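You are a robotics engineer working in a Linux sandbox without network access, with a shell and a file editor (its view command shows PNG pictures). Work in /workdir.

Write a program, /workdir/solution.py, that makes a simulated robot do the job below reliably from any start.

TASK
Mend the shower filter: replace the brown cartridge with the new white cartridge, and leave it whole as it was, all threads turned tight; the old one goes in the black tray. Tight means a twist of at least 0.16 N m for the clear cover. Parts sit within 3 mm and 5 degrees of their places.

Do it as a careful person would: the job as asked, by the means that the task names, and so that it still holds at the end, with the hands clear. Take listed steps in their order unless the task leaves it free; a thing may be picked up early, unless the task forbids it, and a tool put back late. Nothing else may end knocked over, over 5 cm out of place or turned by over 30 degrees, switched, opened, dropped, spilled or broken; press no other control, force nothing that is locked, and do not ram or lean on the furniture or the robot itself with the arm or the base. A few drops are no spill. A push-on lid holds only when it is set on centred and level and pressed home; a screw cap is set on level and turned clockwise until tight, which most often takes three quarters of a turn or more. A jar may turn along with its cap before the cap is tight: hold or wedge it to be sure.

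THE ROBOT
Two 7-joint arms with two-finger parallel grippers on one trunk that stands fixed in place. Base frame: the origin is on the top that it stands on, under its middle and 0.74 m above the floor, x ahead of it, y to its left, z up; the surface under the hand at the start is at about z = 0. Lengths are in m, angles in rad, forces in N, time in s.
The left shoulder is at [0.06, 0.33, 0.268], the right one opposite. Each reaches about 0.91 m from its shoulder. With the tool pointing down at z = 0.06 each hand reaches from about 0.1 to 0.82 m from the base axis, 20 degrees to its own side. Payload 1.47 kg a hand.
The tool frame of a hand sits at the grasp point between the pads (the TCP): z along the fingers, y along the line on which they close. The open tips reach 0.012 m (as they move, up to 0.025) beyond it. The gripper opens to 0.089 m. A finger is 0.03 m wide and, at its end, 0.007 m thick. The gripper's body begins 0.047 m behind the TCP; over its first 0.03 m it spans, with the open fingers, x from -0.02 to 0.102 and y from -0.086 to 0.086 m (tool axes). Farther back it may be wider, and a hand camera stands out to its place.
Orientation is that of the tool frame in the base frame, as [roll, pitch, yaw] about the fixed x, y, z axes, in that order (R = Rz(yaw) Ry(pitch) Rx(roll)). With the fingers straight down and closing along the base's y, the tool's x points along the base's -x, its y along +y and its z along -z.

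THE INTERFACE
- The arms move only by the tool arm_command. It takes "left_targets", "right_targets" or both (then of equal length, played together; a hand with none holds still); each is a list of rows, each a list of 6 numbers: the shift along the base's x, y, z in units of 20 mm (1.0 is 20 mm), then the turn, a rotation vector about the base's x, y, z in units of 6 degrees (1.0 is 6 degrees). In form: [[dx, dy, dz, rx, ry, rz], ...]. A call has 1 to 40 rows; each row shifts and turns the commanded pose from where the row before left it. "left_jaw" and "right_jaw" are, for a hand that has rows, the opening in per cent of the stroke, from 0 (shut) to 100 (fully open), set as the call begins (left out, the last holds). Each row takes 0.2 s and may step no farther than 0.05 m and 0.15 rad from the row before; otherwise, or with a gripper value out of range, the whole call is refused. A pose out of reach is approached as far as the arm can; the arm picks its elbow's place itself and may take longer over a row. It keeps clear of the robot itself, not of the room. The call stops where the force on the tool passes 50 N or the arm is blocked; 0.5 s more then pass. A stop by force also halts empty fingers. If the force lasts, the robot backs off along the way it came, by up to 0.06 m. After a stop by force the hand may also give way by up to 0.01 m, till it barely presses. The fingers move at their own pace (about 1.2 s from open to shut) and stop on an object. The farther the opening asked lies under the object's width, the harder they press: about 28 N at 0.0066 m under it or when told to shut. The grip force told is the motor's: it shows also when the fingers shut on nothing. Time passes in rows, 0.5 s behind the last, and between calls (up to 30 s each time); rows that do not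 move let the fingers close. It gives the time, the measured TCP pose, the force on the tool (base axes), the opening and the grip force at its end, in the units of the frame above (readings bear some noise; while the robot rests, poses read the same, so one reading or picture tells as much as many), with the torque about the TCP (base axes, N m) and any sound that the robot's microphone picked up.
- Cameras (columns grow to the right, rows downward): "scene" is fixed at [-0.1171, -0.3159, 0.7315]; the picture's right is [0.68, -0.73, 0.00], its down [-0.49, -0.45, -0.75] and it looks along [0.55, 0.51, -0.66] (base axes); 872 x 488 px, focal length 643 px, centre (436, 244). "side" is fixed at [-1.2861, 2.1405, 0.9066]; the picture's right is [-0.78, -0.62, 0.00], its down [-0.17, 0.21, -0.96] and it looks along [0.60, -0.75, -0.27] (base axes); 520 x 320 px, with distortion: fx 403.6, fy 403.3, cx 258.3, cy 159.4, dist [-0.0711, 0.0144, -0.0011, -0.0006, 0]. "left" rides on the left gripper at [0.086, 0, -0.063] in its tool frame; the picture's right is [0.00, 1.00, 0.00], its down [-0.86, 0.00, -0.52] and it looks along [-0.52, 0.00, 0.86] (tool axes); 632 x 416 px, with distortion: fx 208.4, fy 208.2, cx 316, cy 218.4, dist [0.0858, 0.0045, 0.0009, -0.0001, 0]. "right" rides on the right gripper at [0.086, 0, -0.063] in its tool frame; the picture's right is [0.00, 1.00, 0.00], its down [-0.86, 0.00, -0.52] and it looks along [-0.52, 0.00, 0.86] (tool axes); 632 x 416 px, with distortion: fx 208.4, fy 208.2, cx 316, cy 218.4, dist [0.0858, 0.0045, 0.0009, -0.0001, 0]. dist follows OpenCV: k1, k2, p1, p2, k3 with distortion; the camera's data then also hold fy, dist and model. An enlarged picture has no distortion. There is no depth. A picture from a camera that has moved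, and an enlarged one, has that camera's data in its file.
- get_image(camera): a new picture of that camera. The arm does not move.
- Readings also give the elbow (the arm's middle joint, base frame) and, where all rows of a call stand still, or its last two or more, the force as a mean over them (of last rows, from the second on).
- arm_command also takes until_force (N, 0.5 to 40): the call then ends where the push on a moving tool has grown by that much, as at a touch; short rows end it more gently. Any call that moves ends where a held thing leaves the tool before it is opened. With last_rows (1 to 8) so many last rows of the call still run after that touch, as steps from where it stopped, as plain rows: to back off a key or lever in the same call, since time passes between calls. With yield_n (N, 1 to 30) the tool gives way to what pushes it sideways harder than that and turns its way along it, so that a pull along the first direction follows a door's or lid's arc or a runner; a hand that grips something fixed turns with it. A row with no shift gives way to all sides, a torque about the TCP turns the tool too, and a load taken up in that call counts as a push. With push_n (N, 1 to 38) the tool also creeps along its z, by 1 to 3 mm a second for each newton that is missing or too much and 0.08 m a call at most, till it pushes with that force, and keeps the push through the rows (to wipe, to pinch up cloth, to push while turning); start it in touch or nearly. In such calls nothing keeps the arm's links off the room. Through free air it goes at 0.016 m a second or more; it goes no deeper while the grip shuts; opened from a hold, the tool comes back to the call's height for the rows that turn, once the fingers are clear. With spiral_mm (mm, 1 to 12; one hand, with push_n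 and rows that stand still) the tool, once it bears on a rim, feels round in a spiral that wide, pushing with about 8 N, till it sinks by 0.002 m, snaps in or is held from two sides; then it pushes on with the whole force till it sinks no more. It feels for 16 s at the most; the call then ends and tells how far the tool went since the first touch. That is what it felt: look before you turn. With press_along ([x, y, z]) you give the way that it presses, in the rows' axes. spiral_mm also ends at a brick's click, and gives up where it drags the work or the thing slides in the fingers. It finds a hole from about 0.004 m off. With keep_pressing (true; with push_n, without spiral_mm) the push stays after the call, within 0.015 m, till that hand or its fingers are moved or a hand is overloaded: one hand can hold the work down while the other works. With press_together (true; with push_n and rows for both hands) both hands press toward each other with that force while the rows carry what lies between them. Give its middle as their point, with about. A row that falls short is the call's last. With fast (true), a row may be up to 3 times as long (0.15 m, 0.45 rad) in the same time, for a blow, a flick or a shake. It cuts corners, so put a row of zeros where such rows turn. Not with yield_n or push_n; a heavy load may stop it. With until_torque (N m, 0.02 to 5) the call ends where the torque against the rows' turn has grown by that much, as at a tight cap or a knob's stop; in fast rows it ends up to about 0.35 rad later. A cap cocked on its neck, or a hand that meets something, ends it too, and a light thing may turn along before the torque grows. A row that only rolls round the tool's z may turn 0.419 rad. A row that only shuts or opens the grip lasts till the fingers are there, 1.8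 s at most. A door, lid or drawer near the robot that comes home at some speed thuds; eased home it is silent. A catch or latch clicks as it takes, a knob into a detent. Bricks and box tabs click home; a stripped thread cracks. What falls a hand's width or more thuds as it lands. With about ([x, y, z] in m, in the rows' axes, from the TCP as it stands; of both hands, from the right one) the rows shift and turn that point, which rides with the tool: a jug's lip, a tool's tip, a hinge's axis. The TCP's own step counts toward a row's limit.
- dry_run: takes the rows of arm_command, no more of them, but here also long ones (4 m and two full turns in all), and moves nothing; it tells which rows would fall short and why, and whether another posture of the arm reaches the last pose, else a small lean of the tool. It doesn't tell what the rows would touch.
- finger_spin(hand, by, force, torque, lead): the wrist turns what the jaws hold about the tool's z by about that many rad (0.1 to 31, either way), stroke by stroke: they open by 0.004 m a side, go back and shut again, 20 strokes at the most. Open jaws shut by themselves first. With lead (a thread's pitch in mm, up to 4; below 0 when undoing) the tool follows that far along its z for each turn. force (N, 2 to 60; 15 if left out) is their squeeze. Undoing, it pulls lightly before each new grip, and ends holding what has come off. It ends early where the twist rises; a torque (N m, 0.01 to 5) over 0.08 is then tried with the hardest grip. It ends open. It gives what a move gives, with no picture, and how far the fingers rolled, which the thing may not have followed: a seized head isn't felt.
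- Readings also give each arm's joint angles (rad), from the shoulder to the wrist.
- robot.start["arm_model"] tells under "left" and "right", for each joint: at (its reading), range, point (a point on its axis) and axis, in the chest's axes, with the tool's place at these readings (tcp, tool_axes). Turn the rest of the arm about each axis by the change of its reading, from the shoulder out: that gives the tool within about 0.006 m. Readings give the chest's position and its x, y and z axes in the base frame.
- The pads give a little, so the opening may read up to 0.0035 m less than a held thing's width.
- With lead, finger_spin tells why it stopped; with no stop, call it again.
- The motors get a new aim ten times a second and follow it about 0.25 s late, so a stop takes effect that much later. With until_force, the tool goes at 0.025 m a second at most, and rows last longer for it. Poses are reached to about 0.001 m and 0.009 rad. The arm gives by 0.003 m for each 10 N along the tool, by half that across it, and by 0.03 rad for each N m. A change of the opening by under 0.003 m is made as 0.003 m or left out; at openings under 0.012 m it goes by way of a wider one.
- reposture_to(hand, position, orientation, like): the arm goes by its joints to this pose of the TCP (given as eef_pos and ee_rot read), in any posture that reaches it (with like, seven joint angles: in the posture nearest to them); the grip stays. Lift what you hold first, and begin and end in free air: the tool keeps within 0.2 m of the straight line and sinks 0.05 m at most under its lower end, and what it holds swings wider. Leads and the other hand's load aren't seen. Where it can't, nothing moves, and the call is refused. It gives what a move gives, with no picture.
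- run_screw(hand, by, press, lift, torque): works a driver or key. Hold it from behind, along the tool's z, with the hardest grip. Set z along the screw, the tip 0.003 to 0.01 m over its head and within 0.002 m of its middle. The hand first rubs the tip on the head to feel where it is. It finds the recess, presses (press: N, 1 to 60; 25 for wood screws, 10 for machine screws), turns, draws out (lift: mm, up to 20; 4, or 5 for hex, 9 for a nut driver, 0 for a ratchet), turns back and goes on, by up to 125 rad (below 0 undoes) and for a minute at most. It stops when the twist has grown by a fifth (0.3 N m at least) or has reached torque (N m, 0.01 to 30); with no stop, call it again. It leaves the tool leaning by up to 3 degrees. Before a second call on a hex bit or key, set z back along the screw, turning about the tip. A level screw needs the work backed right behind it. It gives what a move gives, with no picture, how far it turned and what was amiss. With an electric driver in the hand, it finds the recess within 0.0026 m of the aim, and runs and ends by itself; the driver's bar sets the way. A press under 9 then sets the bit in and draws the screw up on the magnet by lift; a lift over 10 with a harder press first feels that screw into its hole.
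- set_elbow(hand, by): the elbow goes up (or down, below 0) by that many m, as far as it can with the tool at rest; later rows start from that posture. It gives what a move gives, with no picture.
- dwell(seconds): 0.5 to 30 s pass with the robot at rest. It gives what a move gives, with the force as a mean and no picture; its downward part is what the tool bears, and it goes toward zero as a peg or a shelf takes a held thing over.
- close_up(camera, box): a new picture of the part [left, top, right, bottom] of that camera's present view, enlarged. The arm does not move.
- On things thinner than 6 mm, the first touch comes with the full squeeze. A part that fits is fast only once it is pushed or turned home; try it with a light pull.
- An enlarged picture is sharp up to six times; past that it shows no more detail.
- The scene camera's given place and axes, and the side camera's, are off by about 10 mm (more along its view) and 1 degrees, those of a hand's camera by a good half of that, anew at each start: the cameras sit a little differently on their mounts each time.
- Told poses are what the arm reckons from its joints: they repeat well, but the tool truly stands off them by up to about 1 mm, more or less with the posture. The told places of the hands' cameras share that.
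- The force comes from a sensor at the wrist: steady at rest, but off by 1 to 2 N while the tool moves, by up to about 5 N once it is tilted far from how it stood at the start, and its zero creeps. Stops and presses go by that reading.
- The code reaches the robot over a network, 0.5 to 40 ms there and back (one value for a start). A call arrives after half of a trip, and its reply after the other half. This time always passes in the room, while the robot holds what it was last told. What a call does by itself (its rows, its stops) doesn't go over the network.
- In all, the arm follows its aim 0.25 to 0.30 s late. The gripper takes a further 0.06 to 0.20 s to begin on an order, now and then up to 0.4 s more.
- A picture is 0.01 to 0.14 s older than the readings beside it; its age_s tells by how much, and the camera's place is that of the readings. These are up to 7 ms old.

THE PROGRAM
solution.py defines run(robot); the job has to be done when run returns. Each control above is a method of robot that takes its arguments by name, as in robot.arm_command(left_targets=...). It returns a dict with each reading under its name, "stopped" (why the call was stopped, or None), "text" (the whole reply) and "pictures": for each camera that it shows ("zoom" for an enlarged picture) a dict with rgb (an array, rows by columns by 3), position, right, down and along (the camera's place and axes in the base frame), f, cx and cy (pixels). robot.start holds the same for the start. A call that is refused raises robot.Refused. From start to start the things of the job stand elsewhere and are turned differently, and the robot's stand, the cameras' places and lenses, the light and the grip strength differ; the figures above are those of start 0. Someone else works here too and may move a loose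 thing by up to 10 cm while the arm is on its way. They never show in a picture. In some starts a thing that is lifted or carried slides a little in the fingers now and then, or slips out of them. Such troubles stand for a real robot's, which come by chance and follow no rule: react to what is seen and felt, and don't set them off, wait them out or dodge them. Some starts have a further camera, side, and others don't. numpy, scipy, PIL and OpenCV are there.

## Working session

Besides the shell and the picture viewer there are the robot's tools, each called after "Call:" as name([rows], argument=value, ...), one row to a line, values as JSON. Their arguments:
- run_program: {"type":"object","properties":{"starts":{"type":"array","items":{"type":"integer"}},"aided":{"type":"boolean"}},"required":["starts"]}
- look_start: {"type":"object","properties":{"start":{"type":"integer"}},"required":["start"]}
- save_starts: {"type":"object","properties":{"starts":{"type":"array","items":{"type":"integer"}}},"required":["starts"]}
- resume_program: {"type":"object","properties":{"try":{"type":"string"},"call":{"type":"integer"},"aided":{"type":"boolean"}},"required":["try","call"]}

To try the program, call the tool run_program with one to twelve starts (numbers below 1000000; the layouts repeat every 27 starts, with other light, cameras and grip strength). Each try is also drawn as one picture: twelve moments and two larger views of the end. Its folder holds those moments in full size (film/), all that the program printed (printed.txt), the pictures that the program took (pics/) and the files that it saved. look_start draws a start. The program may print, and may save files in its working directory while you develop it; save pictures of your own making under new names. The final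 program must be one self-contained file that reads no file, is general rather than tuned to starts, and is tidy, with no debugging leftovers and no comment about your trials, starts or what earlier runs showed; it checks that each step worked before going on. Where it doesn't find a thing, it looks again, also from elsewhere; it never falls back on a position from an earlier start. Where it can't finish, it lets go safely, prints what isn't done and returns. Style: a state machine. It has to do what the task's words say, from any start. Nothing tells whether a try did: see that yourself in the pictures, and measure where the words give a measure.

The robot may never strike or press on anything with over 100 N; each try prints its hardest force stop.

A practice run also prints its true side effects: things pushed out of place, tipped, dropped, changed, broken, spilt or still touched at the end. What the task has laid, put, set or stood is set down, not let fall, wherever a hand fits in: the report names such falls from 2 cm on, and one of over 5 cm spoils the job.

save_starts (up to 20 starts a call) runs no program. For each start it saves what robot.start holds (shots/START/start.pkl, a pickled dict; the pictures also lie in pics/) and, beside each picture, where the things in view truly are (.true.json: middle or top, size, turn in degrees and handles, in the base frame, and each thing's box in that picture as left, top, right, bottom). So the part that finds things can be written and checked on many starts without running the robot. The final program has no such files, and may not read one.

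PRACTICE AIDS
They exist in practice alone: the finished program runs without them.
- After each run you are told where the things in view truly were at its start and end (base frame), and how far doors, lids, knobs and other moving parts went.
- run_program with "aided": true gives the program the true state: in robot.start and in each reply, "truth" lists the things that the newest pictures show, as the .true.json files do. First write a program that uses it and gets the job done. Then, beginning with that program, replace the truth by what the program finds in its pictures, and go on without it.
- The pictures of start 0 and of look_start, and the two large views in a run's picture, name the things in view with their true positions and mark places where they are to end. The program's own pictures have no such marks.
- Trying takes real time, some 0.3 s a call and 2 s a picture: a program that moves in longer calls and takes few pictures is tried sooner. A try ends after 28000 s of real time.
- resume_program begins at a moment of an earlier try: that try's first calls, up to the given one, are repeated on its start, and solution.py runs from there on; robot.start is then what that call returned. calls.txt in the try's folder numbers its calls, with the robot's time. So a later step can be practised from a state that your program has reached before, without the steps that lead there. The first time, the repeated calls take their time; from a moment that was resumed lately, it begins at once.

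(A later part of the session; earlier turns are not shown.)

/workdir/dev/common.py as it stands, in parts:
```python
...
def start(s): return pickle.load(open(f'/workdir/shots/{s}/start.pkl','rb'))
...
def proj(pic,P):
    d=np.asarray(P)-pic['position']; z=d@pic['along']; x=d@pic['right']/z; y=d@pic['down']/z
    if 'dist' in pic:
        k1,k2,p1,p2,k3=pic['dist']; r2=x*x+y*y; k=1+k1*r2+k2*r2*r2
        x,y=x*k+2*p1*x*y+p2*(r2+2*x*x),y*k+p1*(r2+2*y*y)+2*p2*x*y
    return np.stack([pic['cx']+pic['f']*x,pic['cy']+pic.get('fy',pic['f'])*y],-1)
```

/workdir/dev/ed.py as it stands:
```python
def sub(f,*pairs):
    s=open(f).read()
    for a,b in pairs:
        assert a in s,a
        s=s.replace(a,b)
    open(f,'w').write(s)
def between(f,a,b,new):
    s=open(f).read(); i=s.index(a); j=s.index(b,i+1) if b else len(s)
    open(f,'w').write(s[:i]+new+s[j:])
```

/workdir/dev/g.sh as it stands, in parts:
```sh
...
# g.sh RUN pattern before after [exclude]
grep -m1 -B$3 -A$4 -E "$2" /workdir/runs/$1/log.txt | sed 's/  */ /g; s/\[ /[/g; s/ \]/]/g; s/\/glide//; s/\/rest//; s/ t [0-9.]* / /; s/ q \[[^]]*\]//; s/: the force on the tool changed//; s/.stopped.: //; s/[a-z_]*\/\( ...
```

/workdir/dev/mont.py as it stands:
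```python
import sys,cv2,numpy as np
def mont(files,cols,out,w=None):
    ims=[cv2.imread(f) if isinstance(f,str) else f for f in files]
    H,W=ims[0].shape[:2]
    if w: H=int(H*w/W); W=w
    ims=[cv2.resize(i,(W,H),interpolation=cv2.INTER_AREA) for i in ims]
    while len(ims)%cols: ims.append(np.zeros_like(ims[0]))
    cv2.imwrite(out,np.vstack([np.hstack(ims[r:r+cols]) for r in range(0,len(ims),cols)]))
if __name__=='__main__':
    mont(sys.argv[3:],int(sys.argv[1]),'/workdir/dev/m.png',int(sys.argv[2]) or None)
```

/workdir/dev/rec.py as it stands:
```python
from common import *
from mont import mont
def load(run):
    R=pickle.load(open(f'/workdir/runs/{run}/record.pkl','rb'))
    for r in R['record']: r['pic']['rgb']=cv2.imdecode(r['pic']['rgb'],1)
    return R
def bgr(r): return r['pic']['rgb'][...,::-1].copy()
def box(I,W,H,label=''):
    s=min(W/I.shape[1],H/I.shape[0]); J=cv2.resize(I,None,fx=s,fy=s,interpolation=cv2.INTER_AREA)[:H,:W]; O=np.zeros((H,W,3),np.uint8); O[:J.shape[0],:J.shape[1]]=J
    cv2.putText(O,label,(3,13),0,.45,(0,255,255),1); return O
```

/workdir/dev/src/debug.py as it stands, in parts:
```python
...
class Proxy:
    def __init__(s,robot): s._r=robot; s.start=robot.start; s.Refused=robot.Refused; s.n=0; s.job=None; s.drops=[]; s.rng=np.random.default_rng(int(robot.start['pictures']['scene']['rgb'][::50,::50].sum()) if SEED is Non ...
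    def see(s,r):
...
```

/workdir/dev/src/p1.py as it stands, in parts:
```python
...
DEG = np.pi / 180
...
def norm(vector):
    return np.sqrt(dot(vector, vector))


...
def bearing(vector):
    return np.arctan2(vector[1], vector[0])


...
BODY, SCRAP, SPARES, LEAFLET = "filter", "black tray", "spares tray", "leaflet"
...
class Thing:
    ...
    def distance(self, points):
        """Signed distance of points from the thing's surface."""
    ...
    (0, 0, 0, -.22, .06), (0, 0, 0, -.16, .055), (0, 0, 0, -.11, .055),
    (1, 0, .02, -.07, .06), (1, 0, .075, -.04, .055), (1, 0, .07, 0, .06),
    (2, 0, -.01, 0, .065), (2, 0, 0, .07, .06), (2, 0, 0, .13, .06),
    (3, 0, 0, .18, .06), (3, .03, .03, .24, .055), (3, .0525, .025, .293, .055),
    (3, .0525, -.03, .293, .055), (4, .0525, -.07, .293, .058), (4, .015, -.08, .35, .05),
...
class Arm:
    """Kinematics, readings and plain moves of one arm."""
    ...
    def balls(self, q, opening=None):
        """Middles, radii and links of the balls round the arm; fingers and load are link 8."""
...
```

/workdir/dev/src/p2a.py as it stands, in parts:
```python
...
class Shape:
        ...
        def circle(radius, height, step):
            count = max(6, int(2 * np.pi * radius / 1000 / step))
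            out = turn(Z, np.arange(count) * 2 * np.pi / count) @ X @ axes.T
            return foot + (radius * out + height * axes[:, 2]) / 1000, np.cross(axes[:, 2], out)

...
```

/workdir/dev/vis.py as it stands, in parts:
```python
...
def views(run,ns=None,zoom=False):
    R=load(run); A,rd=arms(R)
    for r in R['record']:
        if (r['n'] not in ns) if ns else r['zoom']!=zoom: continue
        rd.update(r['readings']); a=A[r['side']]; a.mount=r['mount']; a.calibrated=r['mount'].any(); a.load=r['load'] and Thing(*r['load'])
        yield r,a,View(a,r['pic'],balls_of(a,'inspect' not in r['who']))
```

View /workdir/dev/m.png

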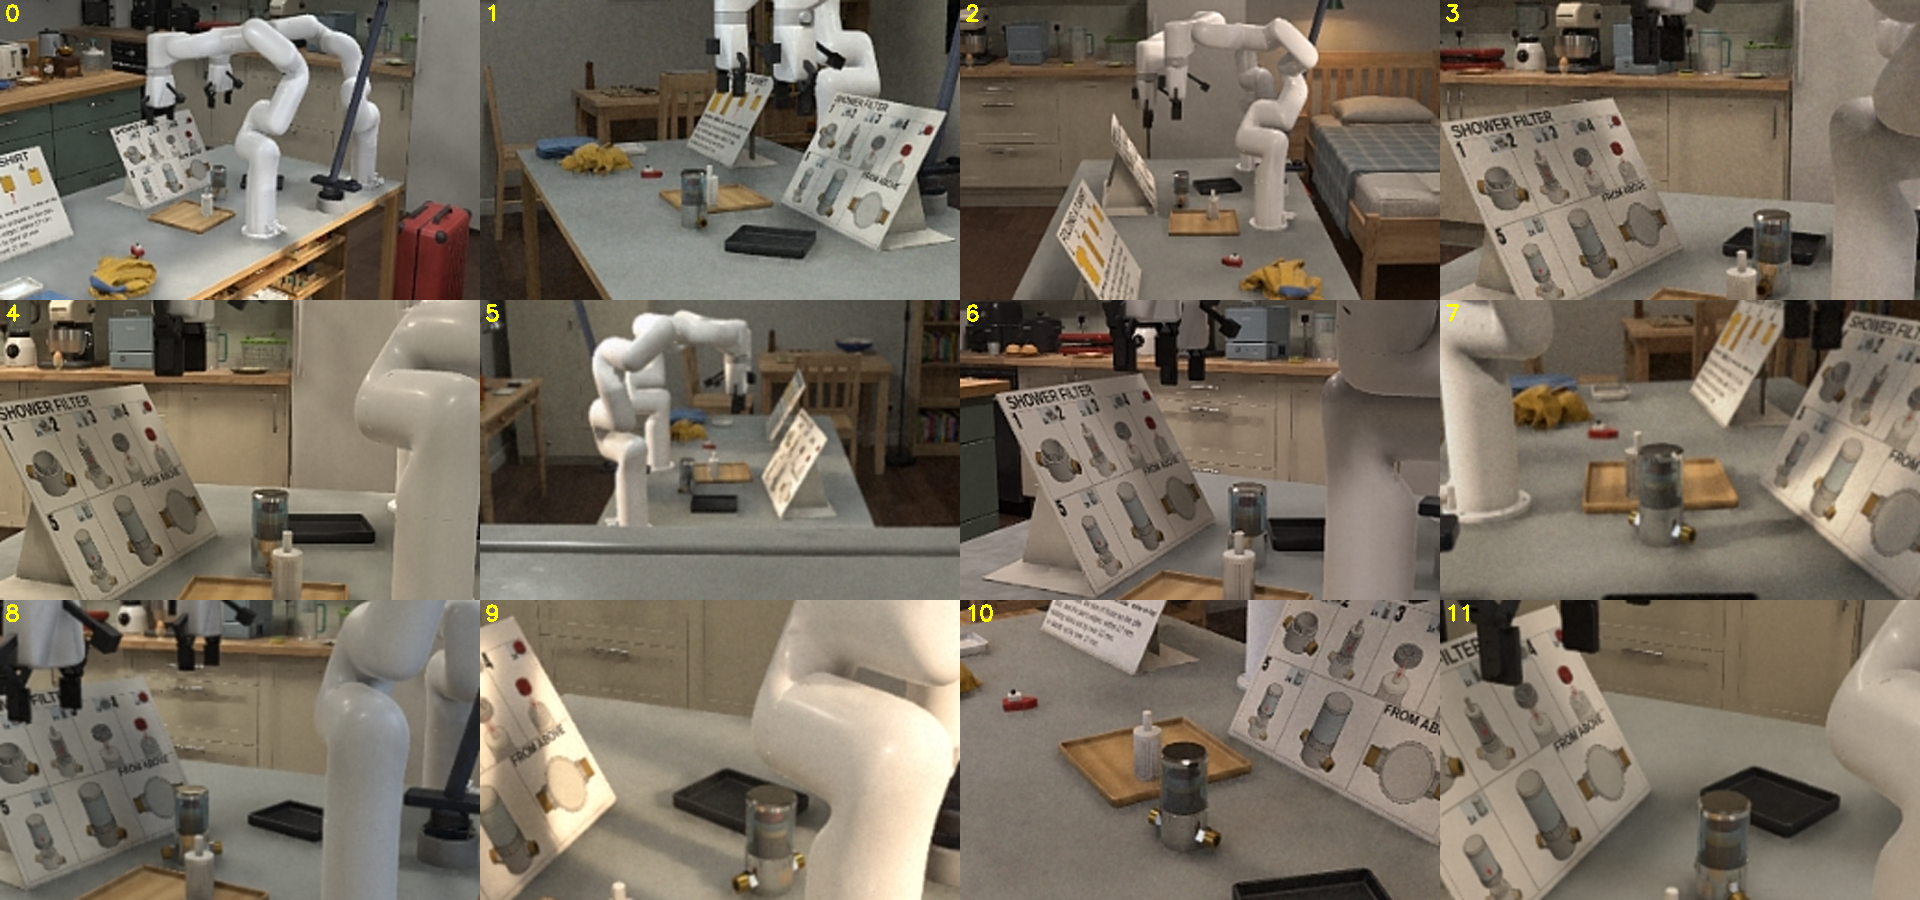

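```bash
cd /workdir && grep -H "left the tool" runs/*/log.txt | sed 's/  */ /g; s/runs\///; s/log.txt//' | cut -c1-110; for f in runs/*/log.txt; do grep -H -A2 "left the tool" $f | grep slipped | cut -c1-100; done; cd dev; cat > bl.py <<'E'
from vis import *
for r,a,v in views('020_start10'):
    if r['n']>100: break
a=Arm(a.robot,'left',a.readings)
things={k:Thing(k,*x) for k,x in r['things'].items()}
print(things[LEAFLET].foot,bearing(things[LEAFLET].axes[:,0])/DEG,r['truth'][LEAFLET])
for q in ([-0.2,1.,0.3,1.4,0.9,1.6,-2.4],[-0.1,1.,0.3,1.5,0.9,1.5,-2.4]):
    m,rad,l=a.balls(np.array(q)); print((things[LEAFLET].distance(m)-rad)[(l>=2)&(l<=4)].round(3))
E
python3 bl.py
```

```text
017_start10/: #287 pick/lift/rise/glide r t 456.8 [0.3692 0.1923 0.0537] F [ 0.1 0. -0.2] Mz -0.01 w 0.0332 0.
017_start10/: #315 pick/lift/rise/glide r t 502.9 [0.4093 0.0763 0.1456] F [0.6 0.4 0.4] Mz 0.0 w 0.01 1.9 q [
017_start13/: #263 press/touch_top/ease l t 433.3 [0.4072 0.08 0.1273] F [-0.9 1.1 1.7] Mz 0.01 w 0.0176 0.4 q
017_start19/: #266 press/touch_top/ease l t 426.0 [0.3349 0.1173 0.1284] F [ 0.4 -0.2 0.6] Mz 0.01 w 0.0182 0.
017_start22/: #236 fit/feel/glide l t 387.0 [0.2343 0.0942 0.1316] F [-0.3 -0.3 3.2] Mz -0.02 w 0.0256 2.7 q [
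017_start22/: #248 press/touch_top/ease l t 400.6 [0.2324 0.0963 0.127 ] F [ 0.1 -0.5 0.9] Mz -0.01 w 0.018 0.
017_start3/: #191 press/touch_top/ease l t 317.6 [0.2264 0.1144 0.1333] F [-0.1 -0.6 1.6] Mz 0.0 w 0.018 0.1 q
017_start3/: #204 press/touch_top/ease l t 332.4 [0.2269 0.1128 0.1327] F [ 0.2 -0.7 1.5] Mz 0.0 w 0.018 0.1 q
017_start3/: #216 press/touch_top/ease l t 346.0 [0.2284 0.1119 0.1325] F [ 0.1 -0.5 0.8] Mz 0.0 w 0.0175 0.0 
017_start3/: #228 press/touch_top/ease l t 360.0 [0.2285 0.1121 0.1322] F [0.4 0. 2.3] Mz -0.03 w 0.0175 0.1 q
017_start3/: #240 press/touch_top/ease l t 374.1 [0.227 0.1114 0.132 ] F [-0.4 -1.2 2.4] Mz 0.02 w 0.0184 0.0 
017_start5/: #102 park/travel/swing l t 174.6 [0.1247 0.1369 0.1792] F [1.1 0.4 0.4] Mz 0.04 w 0.0 21.3 q [ 1.
017_start5/: #137 pull/lift/rise/glide l t 236.1 [0.1982 0.0436 0.2343] F [ 0.6 -0.5 -0.1] Mz 0.02 w 0.0 19.8 
020_start10/: #294 press/touch_top/ease/glide r t 462.9 [0.5261 0.0289 0.1073] F [-0.1 -0.4 1.9] Mz -0.01 w 0.
020_start10/: #374 press/touch_top/bear/glide r t 564.1 [0.5281 0.032 0.1272] F [ 0. -1.3 2.9] Mz 0.01 w 0.018
020_start10/: #402 press/touch_top/rise/glide r t 586.9 [0.5262 0.0304 0.1275] F [ 0.4 -0.1 2.1] Mz 0.0 w 0.01
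020_start101/: #254 press/touch_top/ease/glide l t 386.8 [0.4108 0.1073 0.1076] F [-1.3 0.6 3. ] Mz 0.03 w 0.0
020_start101/: #348 press/touch_top/ease/glide l t 497.2 [0.4113 0.1042 0.1274] F [-1.1 0.6 1. ] Mz 0.0 w 0.01
020_start3/: #320 press/touch_top/ease/glide l t 461.9 [0.2264 0.1187 0.1263] F [ 0.4 -0.2 1.2] Mz 0.0 w 0.017
020_start5/: #119 park/set_down/feel/glide l t 197.3 [0.3271 0.0518 0.1386] F [ 1. 0.4 -0.2] Mz 0.05 w 0.0 13.
020_start5/: #189 pick/lift/rise/glide l t 314.7 [0.2912 0.1888 0.1317] F [ 0.5 0.3 -0.1] Mz 0.01 w 0.0 4.6 q 
020_start5/: #387 press/touch_top/ease/glide l t 539.1 [0.2092 0.0399 0.128 ] F [0.1 0.5 1.3] Mz 0.01 w 0.0176
021_start11/: #323 press/touch_top/ease/glide l t 480.3 [0.2999 0.1707 0.1274] F [-0.3 -0.4 -0.1] Mz 0.02 w 0.
021_start14/: #241 press/touch_top/ease/glide l t 395.3 [0.2558 0.0611 0.1073] F [0.1 0.2 1.6] Mz 0.01 w 0.018
021_start6/: #122 park/set_down/feel/glide l t 212.2 [ 0.3941 -0.1315 0.0507] F [ 0.5 -0.2 -0.2] Mz 0.01 w 0.0
021_start6/: #197 pick/lift/rise/glide l t 334.0 [0.2458 0.2635 0.1487] F [ 0.3 -0.4 -0.3] Mz 0.0 w 0.0212 1.5
021_start6/: #270 press/touch_top/ease/glide l t 412.5 [0.311 0.0914 0.1077] F [ 0.3 -0.3 0.2] Mz 0.02 w 0.018
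021_start6/: #348 press/touch_top/ease/glide l t 512.0 [0.3108 0.0888 0.1273] F [0. 0.3 0.6] Mz 0.02 w 0.018 0
021_start7/: #351 press/touch_top/ease/glide l t 514.0 [0.3001 0.1724 0.1277] F [ 0.2 0. -0.4] Mz 0.01 w 0.016
021_start8/: #320 press/touch_top/ease/glide l t 483.4 [0.3798 0.1879 0.1274] F [-1.3 0.4 1.4] Mz -0.03 w 0.01
021_start9/: #190 fit/approach/travel/swing l t 334.4 [0.2766 0.2478 0.2194] F [-0.2 0.4 -0.3] Mz -0.02 w 0.00
022_start16/: #269 press/touch_top/ease/glide l t 440.5 [0.2081 0.1175 0.1074] F [-0.9 0.2 0.5] Mz -0.01 w 0.0
022_start16/: #349 press/touch_top/ease/glide l t 539.5 [0.2095 0.1176 0.1274] F [-0.4 -0.7 -0.3] Mz 0.0 w 0.0
022_start9/: #255 fit/approach/travel/swing l t 412.3 [0.2653 0.2245 0.2194] F [-0.4 0.6 -0.1] Mz -0.01 w 0.0 
022_start9/: #378 press/touch_top/ease/glide l t 568.7 [0.2021 0.1225 0.1072] F [-0.9 2. 2.2] Mz 0.01 w 0.0185
022_start9/: #456 press/touch_top/ease/glide l t 664.9 [0.2008 0.1224 0.1273] F [-0.9 1.6 2.2] Mz -0.01 w 0.01
022_start9/: #467 pick/lift/rise/glide l t 686.2 [ 0.1443 -0.0022 0.1842] F [-0.1 0.6 -0.5] Mz -0.01 w 0.0287 
026_start17/: #343 press/touch_top/ease/glide l t 491.1 [0.3993 0.1482 0.1073] F [0.2 1.4 2.3] Mz 0.0 w 0.0184
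026_start17/: #423 press/touch_top/ease/glide l t 594.4 [0.395 0.1495 0.1276] F [ 0.5 0. -0.4] Mz 0.0 w 0.018 
026_start18/: #529 press/touch_top/ease/glide l t 726.0 [0.2988 0.1059 0.1275] F [-0.7 -0.9 1.1] Mz 0.01 w 0.0
026_start21/: #400 press/touch_top/ease/glide l t 539.5 [0.2735 0.1302 0.1275] F [-0.3 0.9 1.6] Mz 0.0 w 0.017
026_start23/: #100 park/travel/swing r t 148.2 [0.4068 0.1374 0.21 ] F [ 0.1 -0.2 -0.5] Mz 0.01 w 0.0236 1.3 q
runs/017_start5/log.txt-park: the seal slipped from the fingers
runs/017_start5/log.txt-pull: the brown cartridge slipped from the fingers
runs/020_start5/log.txt-park: the seal slipped from the fingers
runs/020_start5/log.txt-pick: the white cartridge slipped from the fingers
runs/021_start6/log.txt-park: the seal slipped from the fingers
runs/021_start6/log.txt-pick: the white cartridge slipped from the fingers
runs/021_start9/log.txt-fit: the white cartridge slipped from the fingers
runs/022_start9/log.txt-fit: the white cartridge slipped from the fingers
runs/022_start9/log.txt-pick: the cover slipped from the fingers
runs/026_start23/log.txt-park: the cover slipped from the fingers
[0.1859 0.025  0.    ] 88.76720454083699 {'name': 'shower filter leaflet', 'centre': [0.193, 0.025, 0.133], 'size': [0.42, 0.193, 0.265], 'yaw': 87.0, 'tilt': 0, 'foot_top_z': [0.0, 0.265]}
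[0.067 0.056 0.077 0.108 0.141 0.19  0.211 0.228 0.279 0.314 0.294 0.307]
[0.067 0.051 0.068 0.098 0.131 0.179 0.199 0.216 0.261 0.29  0.271 0.28 ]
```

```bash
cd /workdir && ls runs/020_start10/film; grep -E "^  #(10[0-9]|11[0-9]) " runs/020_start10/log.txt | sed 's/  */ /g' | cut -c1-200 | grep -v look; python3 -c "
import json
for s in range(27): print(s,[round(x,2) for x in json.load(open(f'shots/{s}/pics/000_side.json'))['position']],[round(x,2) for x in json.load(open(f'shots/{s}/pics/000_scene.json'))['position']],end='; ')"
```

```text
00_0s.png
01_39s.png
02_67s.png
03_106s.png
04_133s.png
05_181s.png
06_225s.png
07_294s.png
08_369s.png
09_505s.png
10_623s.png
11_737s.png
 #103 pull/team_up/travel/swing r t 167.4 [0.5229 0.0309 0.175 ] F [ 0.1 -0.2 0.3] Mz -0.01 w 0.0721 0.0 q [0.6 0.4 0.1 1.7 0. 0.9 2.7] 
 #104 pull/team_up/travel/swing l t 172.7 [0.5764 0.124 0.1879] F [-0.2 -1.8 0.8] Mz -0.1 w 0.0888 0.1 q [-0.2 0.9 0.3 1.3 0.9 1.8 -2.3] 
 #107 pull/jaw/rest l t 174.4 [0.5763 0.1239 0.1878] F [-0.2 -1.6 1.1] Mz -0.09 w 0.062 0.1 q [-0.2 0.9 0.3 1.3 0.9 1.8 -2.3] 
 #108 pull/feel/glide l t 180.8 [0.5555 0.0884 0.081 ] F [-0.3 -2. 1. ] Mz -0.1 w 0.062 0.1 q [-0.2 1. 0.3 1.4 0.9 1.6 -2.4] {'the left upper arm leant on something, up to 19 N': ''}
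 #109 pull/feel/glide l t 183.9 [0.5316 0.0458 0.0684] F [-0.2 -1.8 0.8] Mz -0.1 w 0.062 0.1 q [-0.1 1. 0.3 1.5 0.9 1.5 -2.4] {'the left upper arm leant on something, up to 18 N': ''}
 #110 pull/grip/jaw/rest l t 186.0 [0.5324 0.0466 0.0688] F [ 0. -1.8 1. ] Mz -0.11 w 0.0396 26.8 q [-0.1 1. 0.3 1.5 0.9 1.5 -2.4] 
 #112 pull/grasp/jaw/rest r t 187.5 [0.5229 0.0311 0.1749] F [ 0.1 -0.1 0.3] Mz -0.01 w 0.0488 0.0 q [0.6 0.4 0.1 1.7 0. 0.9 2.7] 
 #113 pull/grasp/feel/glide r t 190.9 [0.5227 0.03 0.1202] F [-0.4 0.4 0.1] Mz -0.02 w 0.0488 0.2 q [0.6 0.4 0.1 1.8 0. 0.8 2.7] 
 #114 grasp/grip/jaw/rest r t 193.0 [0.5228 0.0297 0.12 ] F [ 1. -0.8 0.4] Mz -0.01 w 0.0268 28.0 q [0.6 0.4 0.1 1.8 0. 0.8 2.7] 
 #115 pull/lift/rise/glide r t 194.8 [0.5234 0.03 0.1438] F [ 0.3 -0.4 0.6] Mz -0.01 w 0.0268 28.1 q [0.6 0.4 0.1 1.8 0. 0.9 2.7] 
 #116 pull/lift/rise/glide r t 196.7 [0.5227 0.0303 0.1765] F [ 0.4 -0.2 0.1] Mz -0.01 w 0.0268 28.1 q [0.6 0.4 0.1 1.7 0. 0.9 2.7] 
 #117 pull/withdraw/jaw/rest l t 198.1 [0.5323 0.0463 0.0688] F [ 0.1 -1.7 0.8] Mz -0.13 w 0.0696 0.0 q [-0.1 1. 0.3 1.5 0.9 1.5 -2.4] 
 #118 pull/withdraw/glide l t 199.6 [0.557 0.089 0.0792] F [ 0. -1.8 0.9] Mz -0.13 w 0.0696 0.0 q [-0.1 1. 0.3 1.4 0.9 1.6 -2.4] {'the left upper arm leant on something, up to 8 N': ''}
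 #119 pull/withdraw/glide l t 201.4 [0.5764 0.1231 0.189 ] F [-0.2 -2. 0.8] Mz -0.13 w 0.0696 0.1 q [-0.2 0.9 0.3 1.3 0.9 1.8 -2.3] 
0 [-1.29, 2.14, 0.91] [-0.12, -0.32, 0.73]; 1 [1.06, 1.41, 0.44] [0.8, 0.53, 0.69]; 2 [0.32, 2.64, 0.85] [-0.22, -0.43, 1.11]; 3 [0.01, 1.2, 0.39] [-0.31, -0.27, 0.66]; 4 [0.1, 1.22, 0.36] [-0.23, -0.27, 0.71]; 5 [0.44, -2.51, 0.91] [0.0, -0.89, 0.84]; 6 [-0.14, 1.09, 0.37] [-0.08, 0.45, 0.76]; 7 [0.19, -0.62, 0.35] [-0.01, 0.7, 0.72]; 8 [-0.18, 1.21, 0.44] [-0.16, -0.39, 1.1]; 9 [-0.02, 0.87, 0.49] [-0.14, -0.26, 0.81]; 10 [0.99, 0.67, 0.48] [0.92, -0.47, 0.58]; 11 [0.02, 0.85, 0.47] [-0.08, -0.26, 0.81]; 12 [0.06, 0.81, 0.43] [0.79, -0.05, 0.76]; 13 [0.12, 0.81, 0.3] [0.72, 0.45, 0.67]; 14 [0.02, -0.98, 0.59] [-0.11, 0.44, 0.73]; 15 [0.13, 0.97, 0.31] [0.1, -0.54, 0.58]; 16 [0.13, 0.98, 0.45] [-0.1, -0.33, 0.79]; 17 [0.17, -0.96, 0.45] [0.73, 0.23, 0.77]; 18 [-0.03, -0.97, 0.39] [-0.29, -0.37, 1.07]; 19 [-0.09, -1.82, 0.7] [0.19, -0.51, 0.65]; 20 [0.18, -0.6, 0.49] [0.04, 0.68, 0.69]; 21 [0.06, 1.26, 0.4] [-0.44, -0.41, 0.97]; 22 [-0.52, -0.75, 0.41] [-0.2, -0.19, 0.83]; 23 [1.08, 1.14, 0.39] [0.67, -0.39, 0.79]; 24 [0.15, 0.89, 0.39] [-0.14, -0.16, 0.8]; 25 [-0.33, 1.58, 0.53] [-0.0, -0.28, 0.82]; 26 [0.14, 0.98, 0.33] [-0.15, -0.25, 0.85]; 
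```

View /workdir/runs/020_start10/film.png

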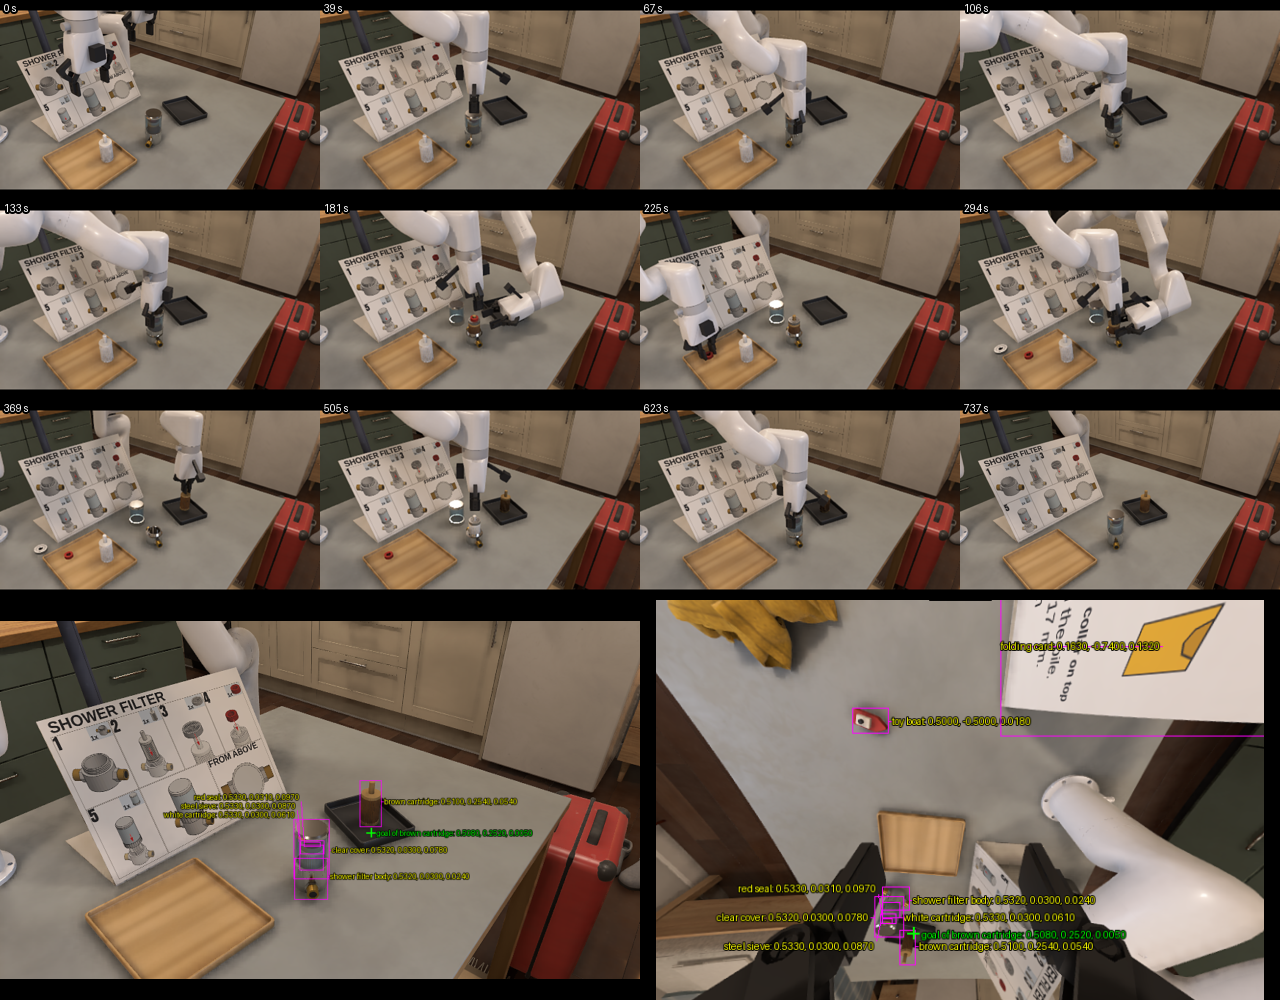

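```bash
cd /workdir/dev && cat common.py rec.py | head -60; cat > ov.py <<'E'
from vis import *
from common import start
out=[]
for s,cam in ((0,'side'),(2,'side'),(5,'side'),(8,'side'),(19,'side'),(22,'side'),(25,'side'),(5,'scene')):
    st=start(s); p=st['pictures'][cam]; rob=types.SimpleNamespace(start=st); A=[Arm(rob,x,dict(st)) for x in('left','right')]
    a=min(A,key=lambda a:norm(a.shoulder-p['position'])); c=proj(p,a.shoulder+Z*.03); sc=p['f']/((a.shoulder-p['position'])@np.array(p['along'])); k=1100/sc
    M=np.array([[k,0,230-k*c[0]],[0,k,240-k*c[1]]]); I=cv2.warpAffine(p['rgb'][...,::-1].copy(),M,(460,480),flags=cv2.INTER_CUBIC)
    m,r,l=a.balls(a.joints)
    for x,rr,ll in zip(m,r,l):
        if ll<=3: cv2.circle(I,tuple((M@np.r_[proj(p,x),1]).astype(int).tolist()),int(k*rr*p['f']/((x-p['position'])@np.array(p['along']))),[(255,0,0),(0,200,0),(0,0,255),(0,200,200)][int(ll)],1)
    cv2.putText(I,'%d %s %s'%(s,a.side,a.joints[:3].round(1)),(5,20),0,.6,(0,255,255),2); out.append(I)
cv2.imwrite('m.png',np.vstack([np.hstack(out[:4]),np.hstack(out[4:])]))
E
python3 ov.py
```

```text
import json,pickle,glob
import numpy as np
def truth(s):
    T={}
    for f in glob.glob(f'/workdir/shots/{s}/pics/*.true.json'):
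        for t in json.load(open(f))['things']:
            if 'centre' in t: T[t['name']]=t
    return T
def start(s): return pickle.load(open(f'/workdir/shots/{s}/start.pkl','rb'))
import cv2
from scipy.spatial.transform import Rotation as Rot
def proj(pic,P):
    d=np.asarray(P)-pic['position']; z=d@pic['along']; x=d@pic['right']/z; y=d@pic['down']/z
    if 'dist' in pic:
        k1,k2,p1,p2,k3=pic['dist']; r2=x*x+y*y; k=1+k1*r2+k2*r2*r2
        x,y=x*k+2*p1*x*y+p2*(r2+2*x*x),y*k+p1*(r2+2*y*y)+2*p2*x*y
    return np.stack([pic['cx']+pic['f']*x,pic['cy']+pic.get('fy',pic['f'])*y],-1)
from common import *
from mont import mont
def load(run):
    R=pickle.load(open(f'/workdir/runs/{run}/record.pkl','rb'))
    for r in R['record']: r['pic']['rgb']=cv2.imdecode(r['pic']['rgb'],1)
    return R
def bgr(r): return r['pic']['rgb'][...,::-1].copy()
def box(I,W,H,label=''):
    s=min(W/I.shape[1],H/I.shape[0]); J=cv2.resize(I,None,fx=s,fy=s,interpolation=cv2.INTER_AREA)[:H,:W]; O=np.zeros((H,W,3),np.uint8); O[:J.shape[0],:J.shape[1]]=J
    cv2.putText(O,label,(3,13),0,.45,(0,255,255),1); return O
```

View /workdir/dev/m.png

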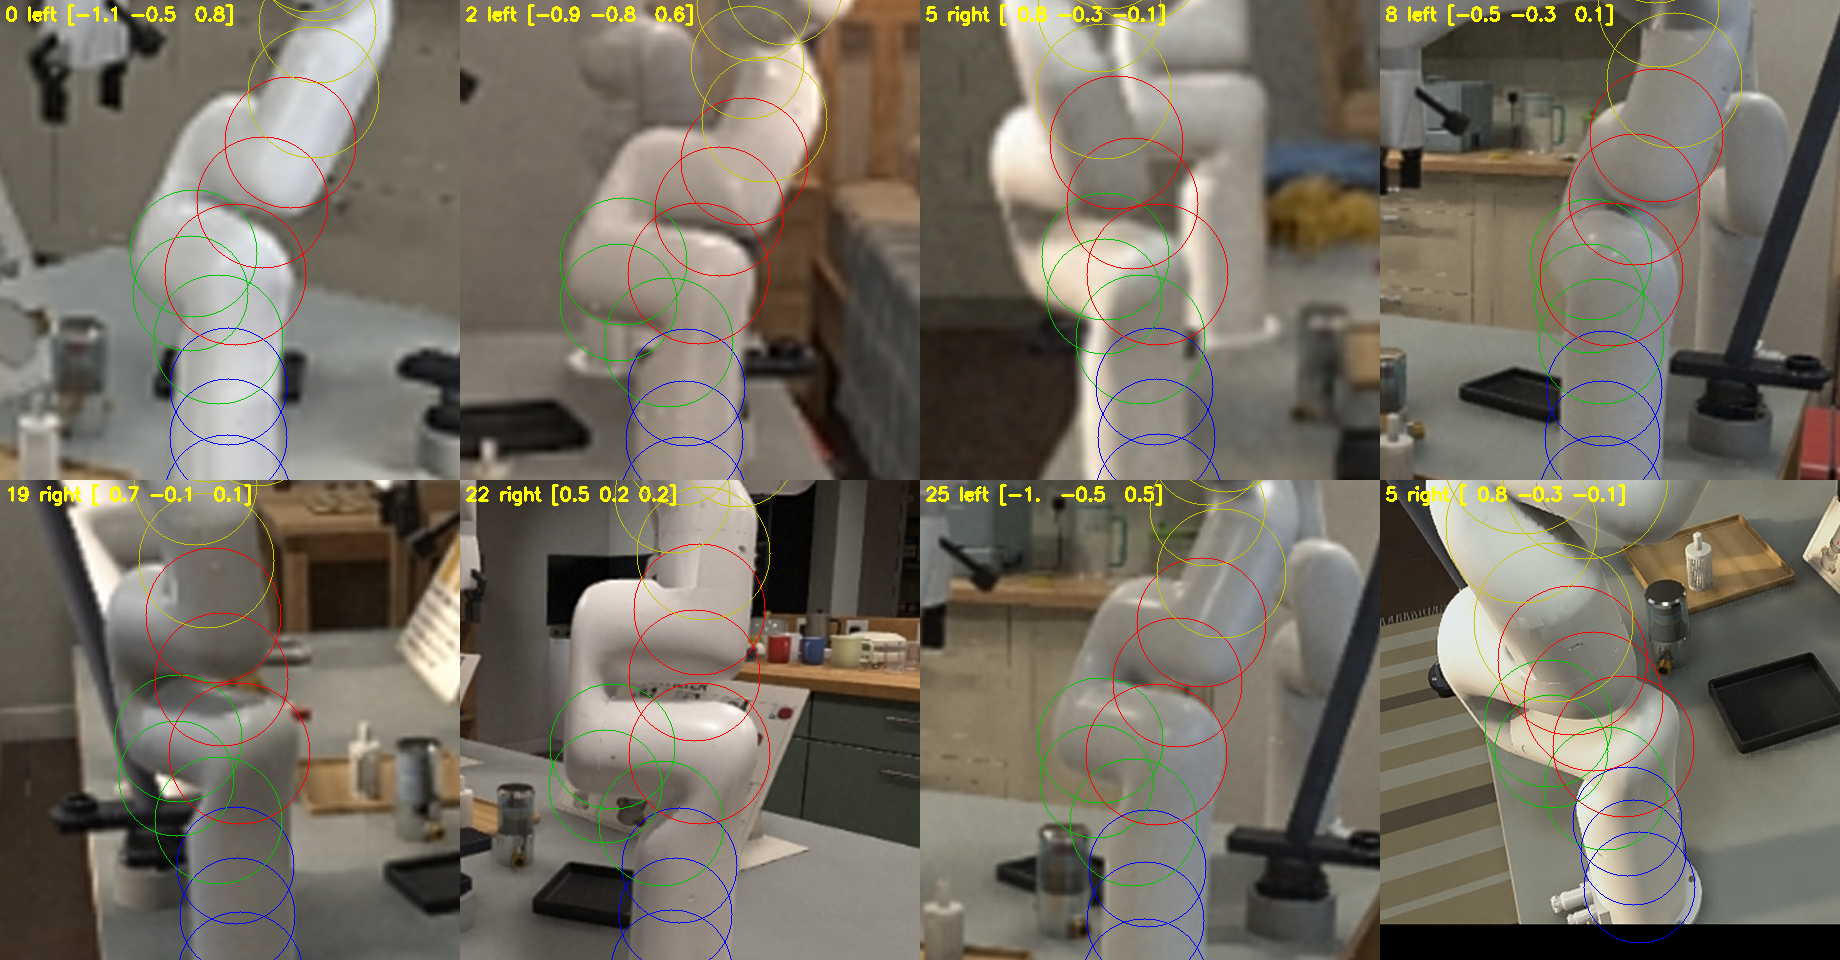

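```bash
cd /workdir/dev && cat > e.py <<'E'
from ed import *
sub('src/p1.py',("""    (1, 0, .02, -.07, .06), (1, 0, .075, -.04, .055), (1, 0, .07, 0, .06),
    (2, 0, -.01, 0, .065), (2, 0, 0, .07, .06), (2, 0, 0, .13, .06),
""","""    (1, 0, 0, -.06, .055), (1, 0, 0, 0, .057), (1, 0, .045, 0, .052), (2, 0, .085, 0, .052),
    (2, 0, .09, .055, .05), (2, 0, .085, .11, .052), (2, 0, .045, .11, .052), (2, 0, 0, .115, .06),
"""))
E
python3 e.py; cat > ov2.py <<'E'
from vis import *
from common import start
out=[]
for s,cam in ((0,'side'),(2,'side'),(5,'side'),(19,'side'),(22,'side'),(25,'side'),(5,'scene'),(2,'scene')):
    st=start(s); p=st['pictures'][cam]; rob=types.SimpleNamespace(start=st); A=[Arm(rob,x,dict(st)) for x in('left','right')]
    a=min(A,key=lambda a:norm(a.shoulder-p['position'])); m,r,l=a.balls(a.joints); c=proj(p,m[(l>=2)&(l<=6)].mean(0)); sc=p['f']/((a.shoulder-p['position'])@np.array(p['along'])); k=750/sc
    M=np.array([[k,0,240-k*c[0]],[0,k,240-k*c[1]]]); I=cv2.warpAffine(p['rgb'][...,::-1].copy(),M,(480,520),flags=cv2.INTER_CUBIC); K=np.zeros(I.shape[:2],np.uint8)
    for x,rr,ll in zip(m,r,l): cv2.circle(K,tuple((M@np.r_[proj(p,x),1]).astype(int).tolist()),int(k*rr*p['f']/((x-p['position'])@np.array(p['along']))),255,-1)
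    cv2.drawContours(I,cv2.findContours(K,cv2.RETR_LIST,cv2.CHAIN_APPROX_NONE)[0],-1,(0,0,255),1)
    cv2.putText(I,'%d %s %s'%(s,a.side,a.joints[:3].round(1)),(5,20),0,.6,(0,255,255),2); out.append(I)
cv2.imwrite('m.png',np.vstack([np.hstack(out[:4]),np.hstack(out[4:])]))
E
python3 ov2.py; python3 bl.py
```

```text
[0.1859 0.025  0.    ] 88.76720454083699 {'name': 'shower filter leaflet', 'centre': [0.193, 0.025, 0.133], 'size': [0.42, 0.193, 0.265], 'yaw': 87.0, 'tilt': 0, 'foot_top_z': [0.0, 0.265]}
[ 0.012 -0.008  0.017  0.039  0.069  0.108  0.141  0.19   0.211  0.228  0.279  0.314  0.294  0.307]
[ 0.02  -0.006  0.011  0.032  0.061  0.098  0.131  0.179  0.199  0.216  0.261  0.29   0.271  0.28 ]
```

View /workdir/dev/m.png

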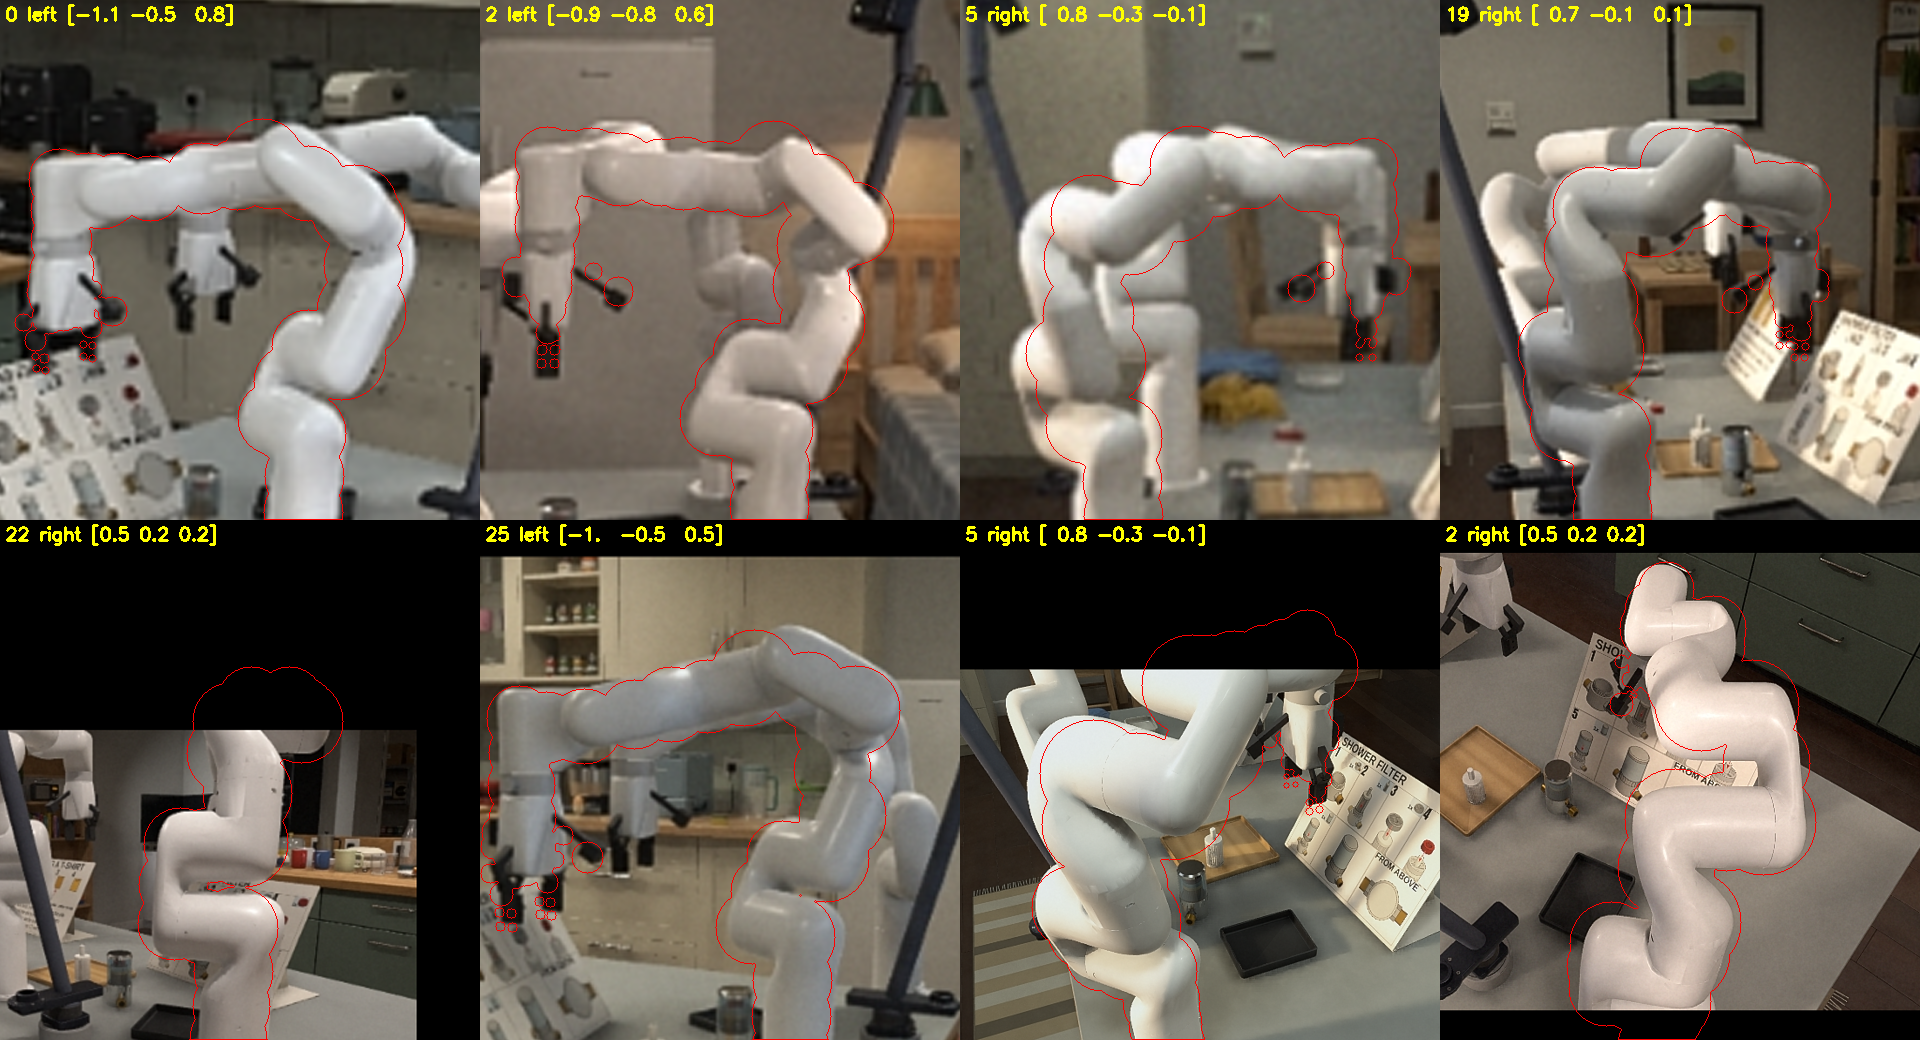

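```bash
cd /workdir/dev && sed -n 110,282p ../runs/026_start20/log.txt | sed 's/  */ /g; s/ q \[[^]]*\]//; s/ t [0-9.]* / /' | grep -E "STATE| T |spin|rise" | grep -v regrip | cut -c1-110 | awk 'NR<60'
```

```text
STATE search cover left cpu 18
 T shower filter body [0.41, 0.111, 0.024] -35.0 0
 T steel sieve [0.41, 0.11, 0.087] -34.0 0
 T red seal [0.41, 0.111, 0.097] -35.0 0
 T clear cover [0.41, 0.111, 0.087] 106.0 0
 T brown cartridge [0.41, 0.111, 0.061] -35.0 0
STATE loosen cover left cpu 26
 #127 loosen/spin l [0.4106 0.11 0.0878] F [-1.3 -1. 36.6] Mz -0.41 w 0.058 25.2 
 #128 loosen/spin l [0.4115 0.1108 0.0879] F [ 0.4 -0.8 35.6] Mz -0.36 w 0.058 25.8 
 #129 loosen/spin l [0.4124 0.1115 0.0877] F [ 1.7 -0.3 35.7] Mz -0.41 w 0.058 26.0 
 #130 loosen/spin l [0.4127 0.112 0.0877] F [ 3.9 0.2 34.6] Mz -0.37 w 0.058 25.8 
 #131 loosen/spin l [0.4127 0.1119 0.0877] F [ 1.1 1.8 37.5] Mz -0.45 w 0.058 25.8 
 #132 loosen/spin l [0.4128 0.1127 0.0877] F [ 2.8 1. 35.8] Mz -0.39 w 0.058 26.1 
 #133 loosen/spin l [0.4131 0.1133 0.0876] F [ 4.1 2.3 37.2] Mz -0.4 w 0.058 25.9 
 #134 loosen/spin l [0.4131 0.1132 0.0876] F [ 4.3 1.8 35.1] Mz -0.37 w 0.058 25.9 
 #135 loosen/spin l [0.4131 0.1132 0.0876] F [ 4.6 1.8 35.4] Mz -0.36 w 0.058 26.2 
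 #136 loosen/spin l [0.4134 0.1127 0.0875] F [ 1.6 2.7 38.1] Mz -0.37 w 0.058 26.1 
 #137 loosen/spin l [0.4136 0.1138 0.0878] F [ 3.3 3.9 35.9] Mz -0.39 w 0.0584 25.7 
 #138 loosen/spin l [0.4141 0.1147 0.0877] F [ 5. 4. 35.8] Mz -0.32 w 0.0584 25.6 
 #146 loosen/spin l [0.413 0.1167 0.0874] F [0.1 0.9 3.5] Mz 0.03 w 0.0584 25.9 
STATE recover cover left cpu 27
 #148 recover/back_off/rise/glide l [0.4115 0.1167 0.1731] F [0. 0.7 0.1] Mz -0.01 w 0.0764 0.0 
STATE loosen cover left cpu 27
 T shower filter body [0.414, 0.118, 0.024] 16.0 0
 T steel sieve [0.414, 0.118, 0.087] 16.0 0
 T red seal [0.414, 0.118, 0.097] 16.0 0
 T clear cover [0.414, 0.118, 0.086] 105.0 0
 T brown cartridge [0.414, 0.118, 0.061] 16.0 0
 #170 loosen/spin l [0.4144 0.1175 0.0874] F [-1.5 -0.8 36.7] Mz -0.08 w 0.058 25.6 
 #171 loosen/spin l [0.4145 0.1176 0.0874] F [-1.1 -1. 34.5] Mz -0.08 w 0.058 25.5 
 #172 loosen/spin l [0.4145 0.1176 0.0874] F [-2.3 -0.4 36.9] Mz -0.07 w 0.058 25.1 
 #173 loosen/spin l [0.4145 0.1176 0.0875] F [-2.5 -0.9 36.7] Mz -0.08 w 0.058 26.3 
STATE unscrew cover left cpu 28
 #186 unscrew/spin l [0.4144 0.1158 0.0986] F [-2. 0.5 10.7] Mz -0.05 w 0.0575 24.8 
 #192 unscrew/spin l [0.4156 0.1146 0.1006] F [-1.5 0.2 10.5] Mz -0.04 w 0.0567 25.5 
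 #198 unscrew/spin l [0.417 0.1137 0.1027] F [-1.4 0.3 8.9] Mz -0.07 w 0.0575 26.0 
 #204 unscrew/spin l [0.4212 0.113 0.1058] F [ 1.7 -1.3 10.4] Mz -0.05 w 0.058 25.9 
 #207 unscrew/rise/glide l [0.4189 0.1138 0.1112] F [ 0.2 -0.4 -1. ] Mz -0.01 w 0.058 25.1 
 #209 unscrew/lift/rise/glide l [0.4189 0.1139 0.1747] F [ 0. -0.5 -0.9] Mz -0.02 w 0.058 25.0 
 #210 unscrew/lift/rise/glide l [0.4191 0.1139 0.2091] F [ 0.2 0. -0.6] Mz 0.0 w 0.058 25.7 
STATE park cover left cpu 28
```

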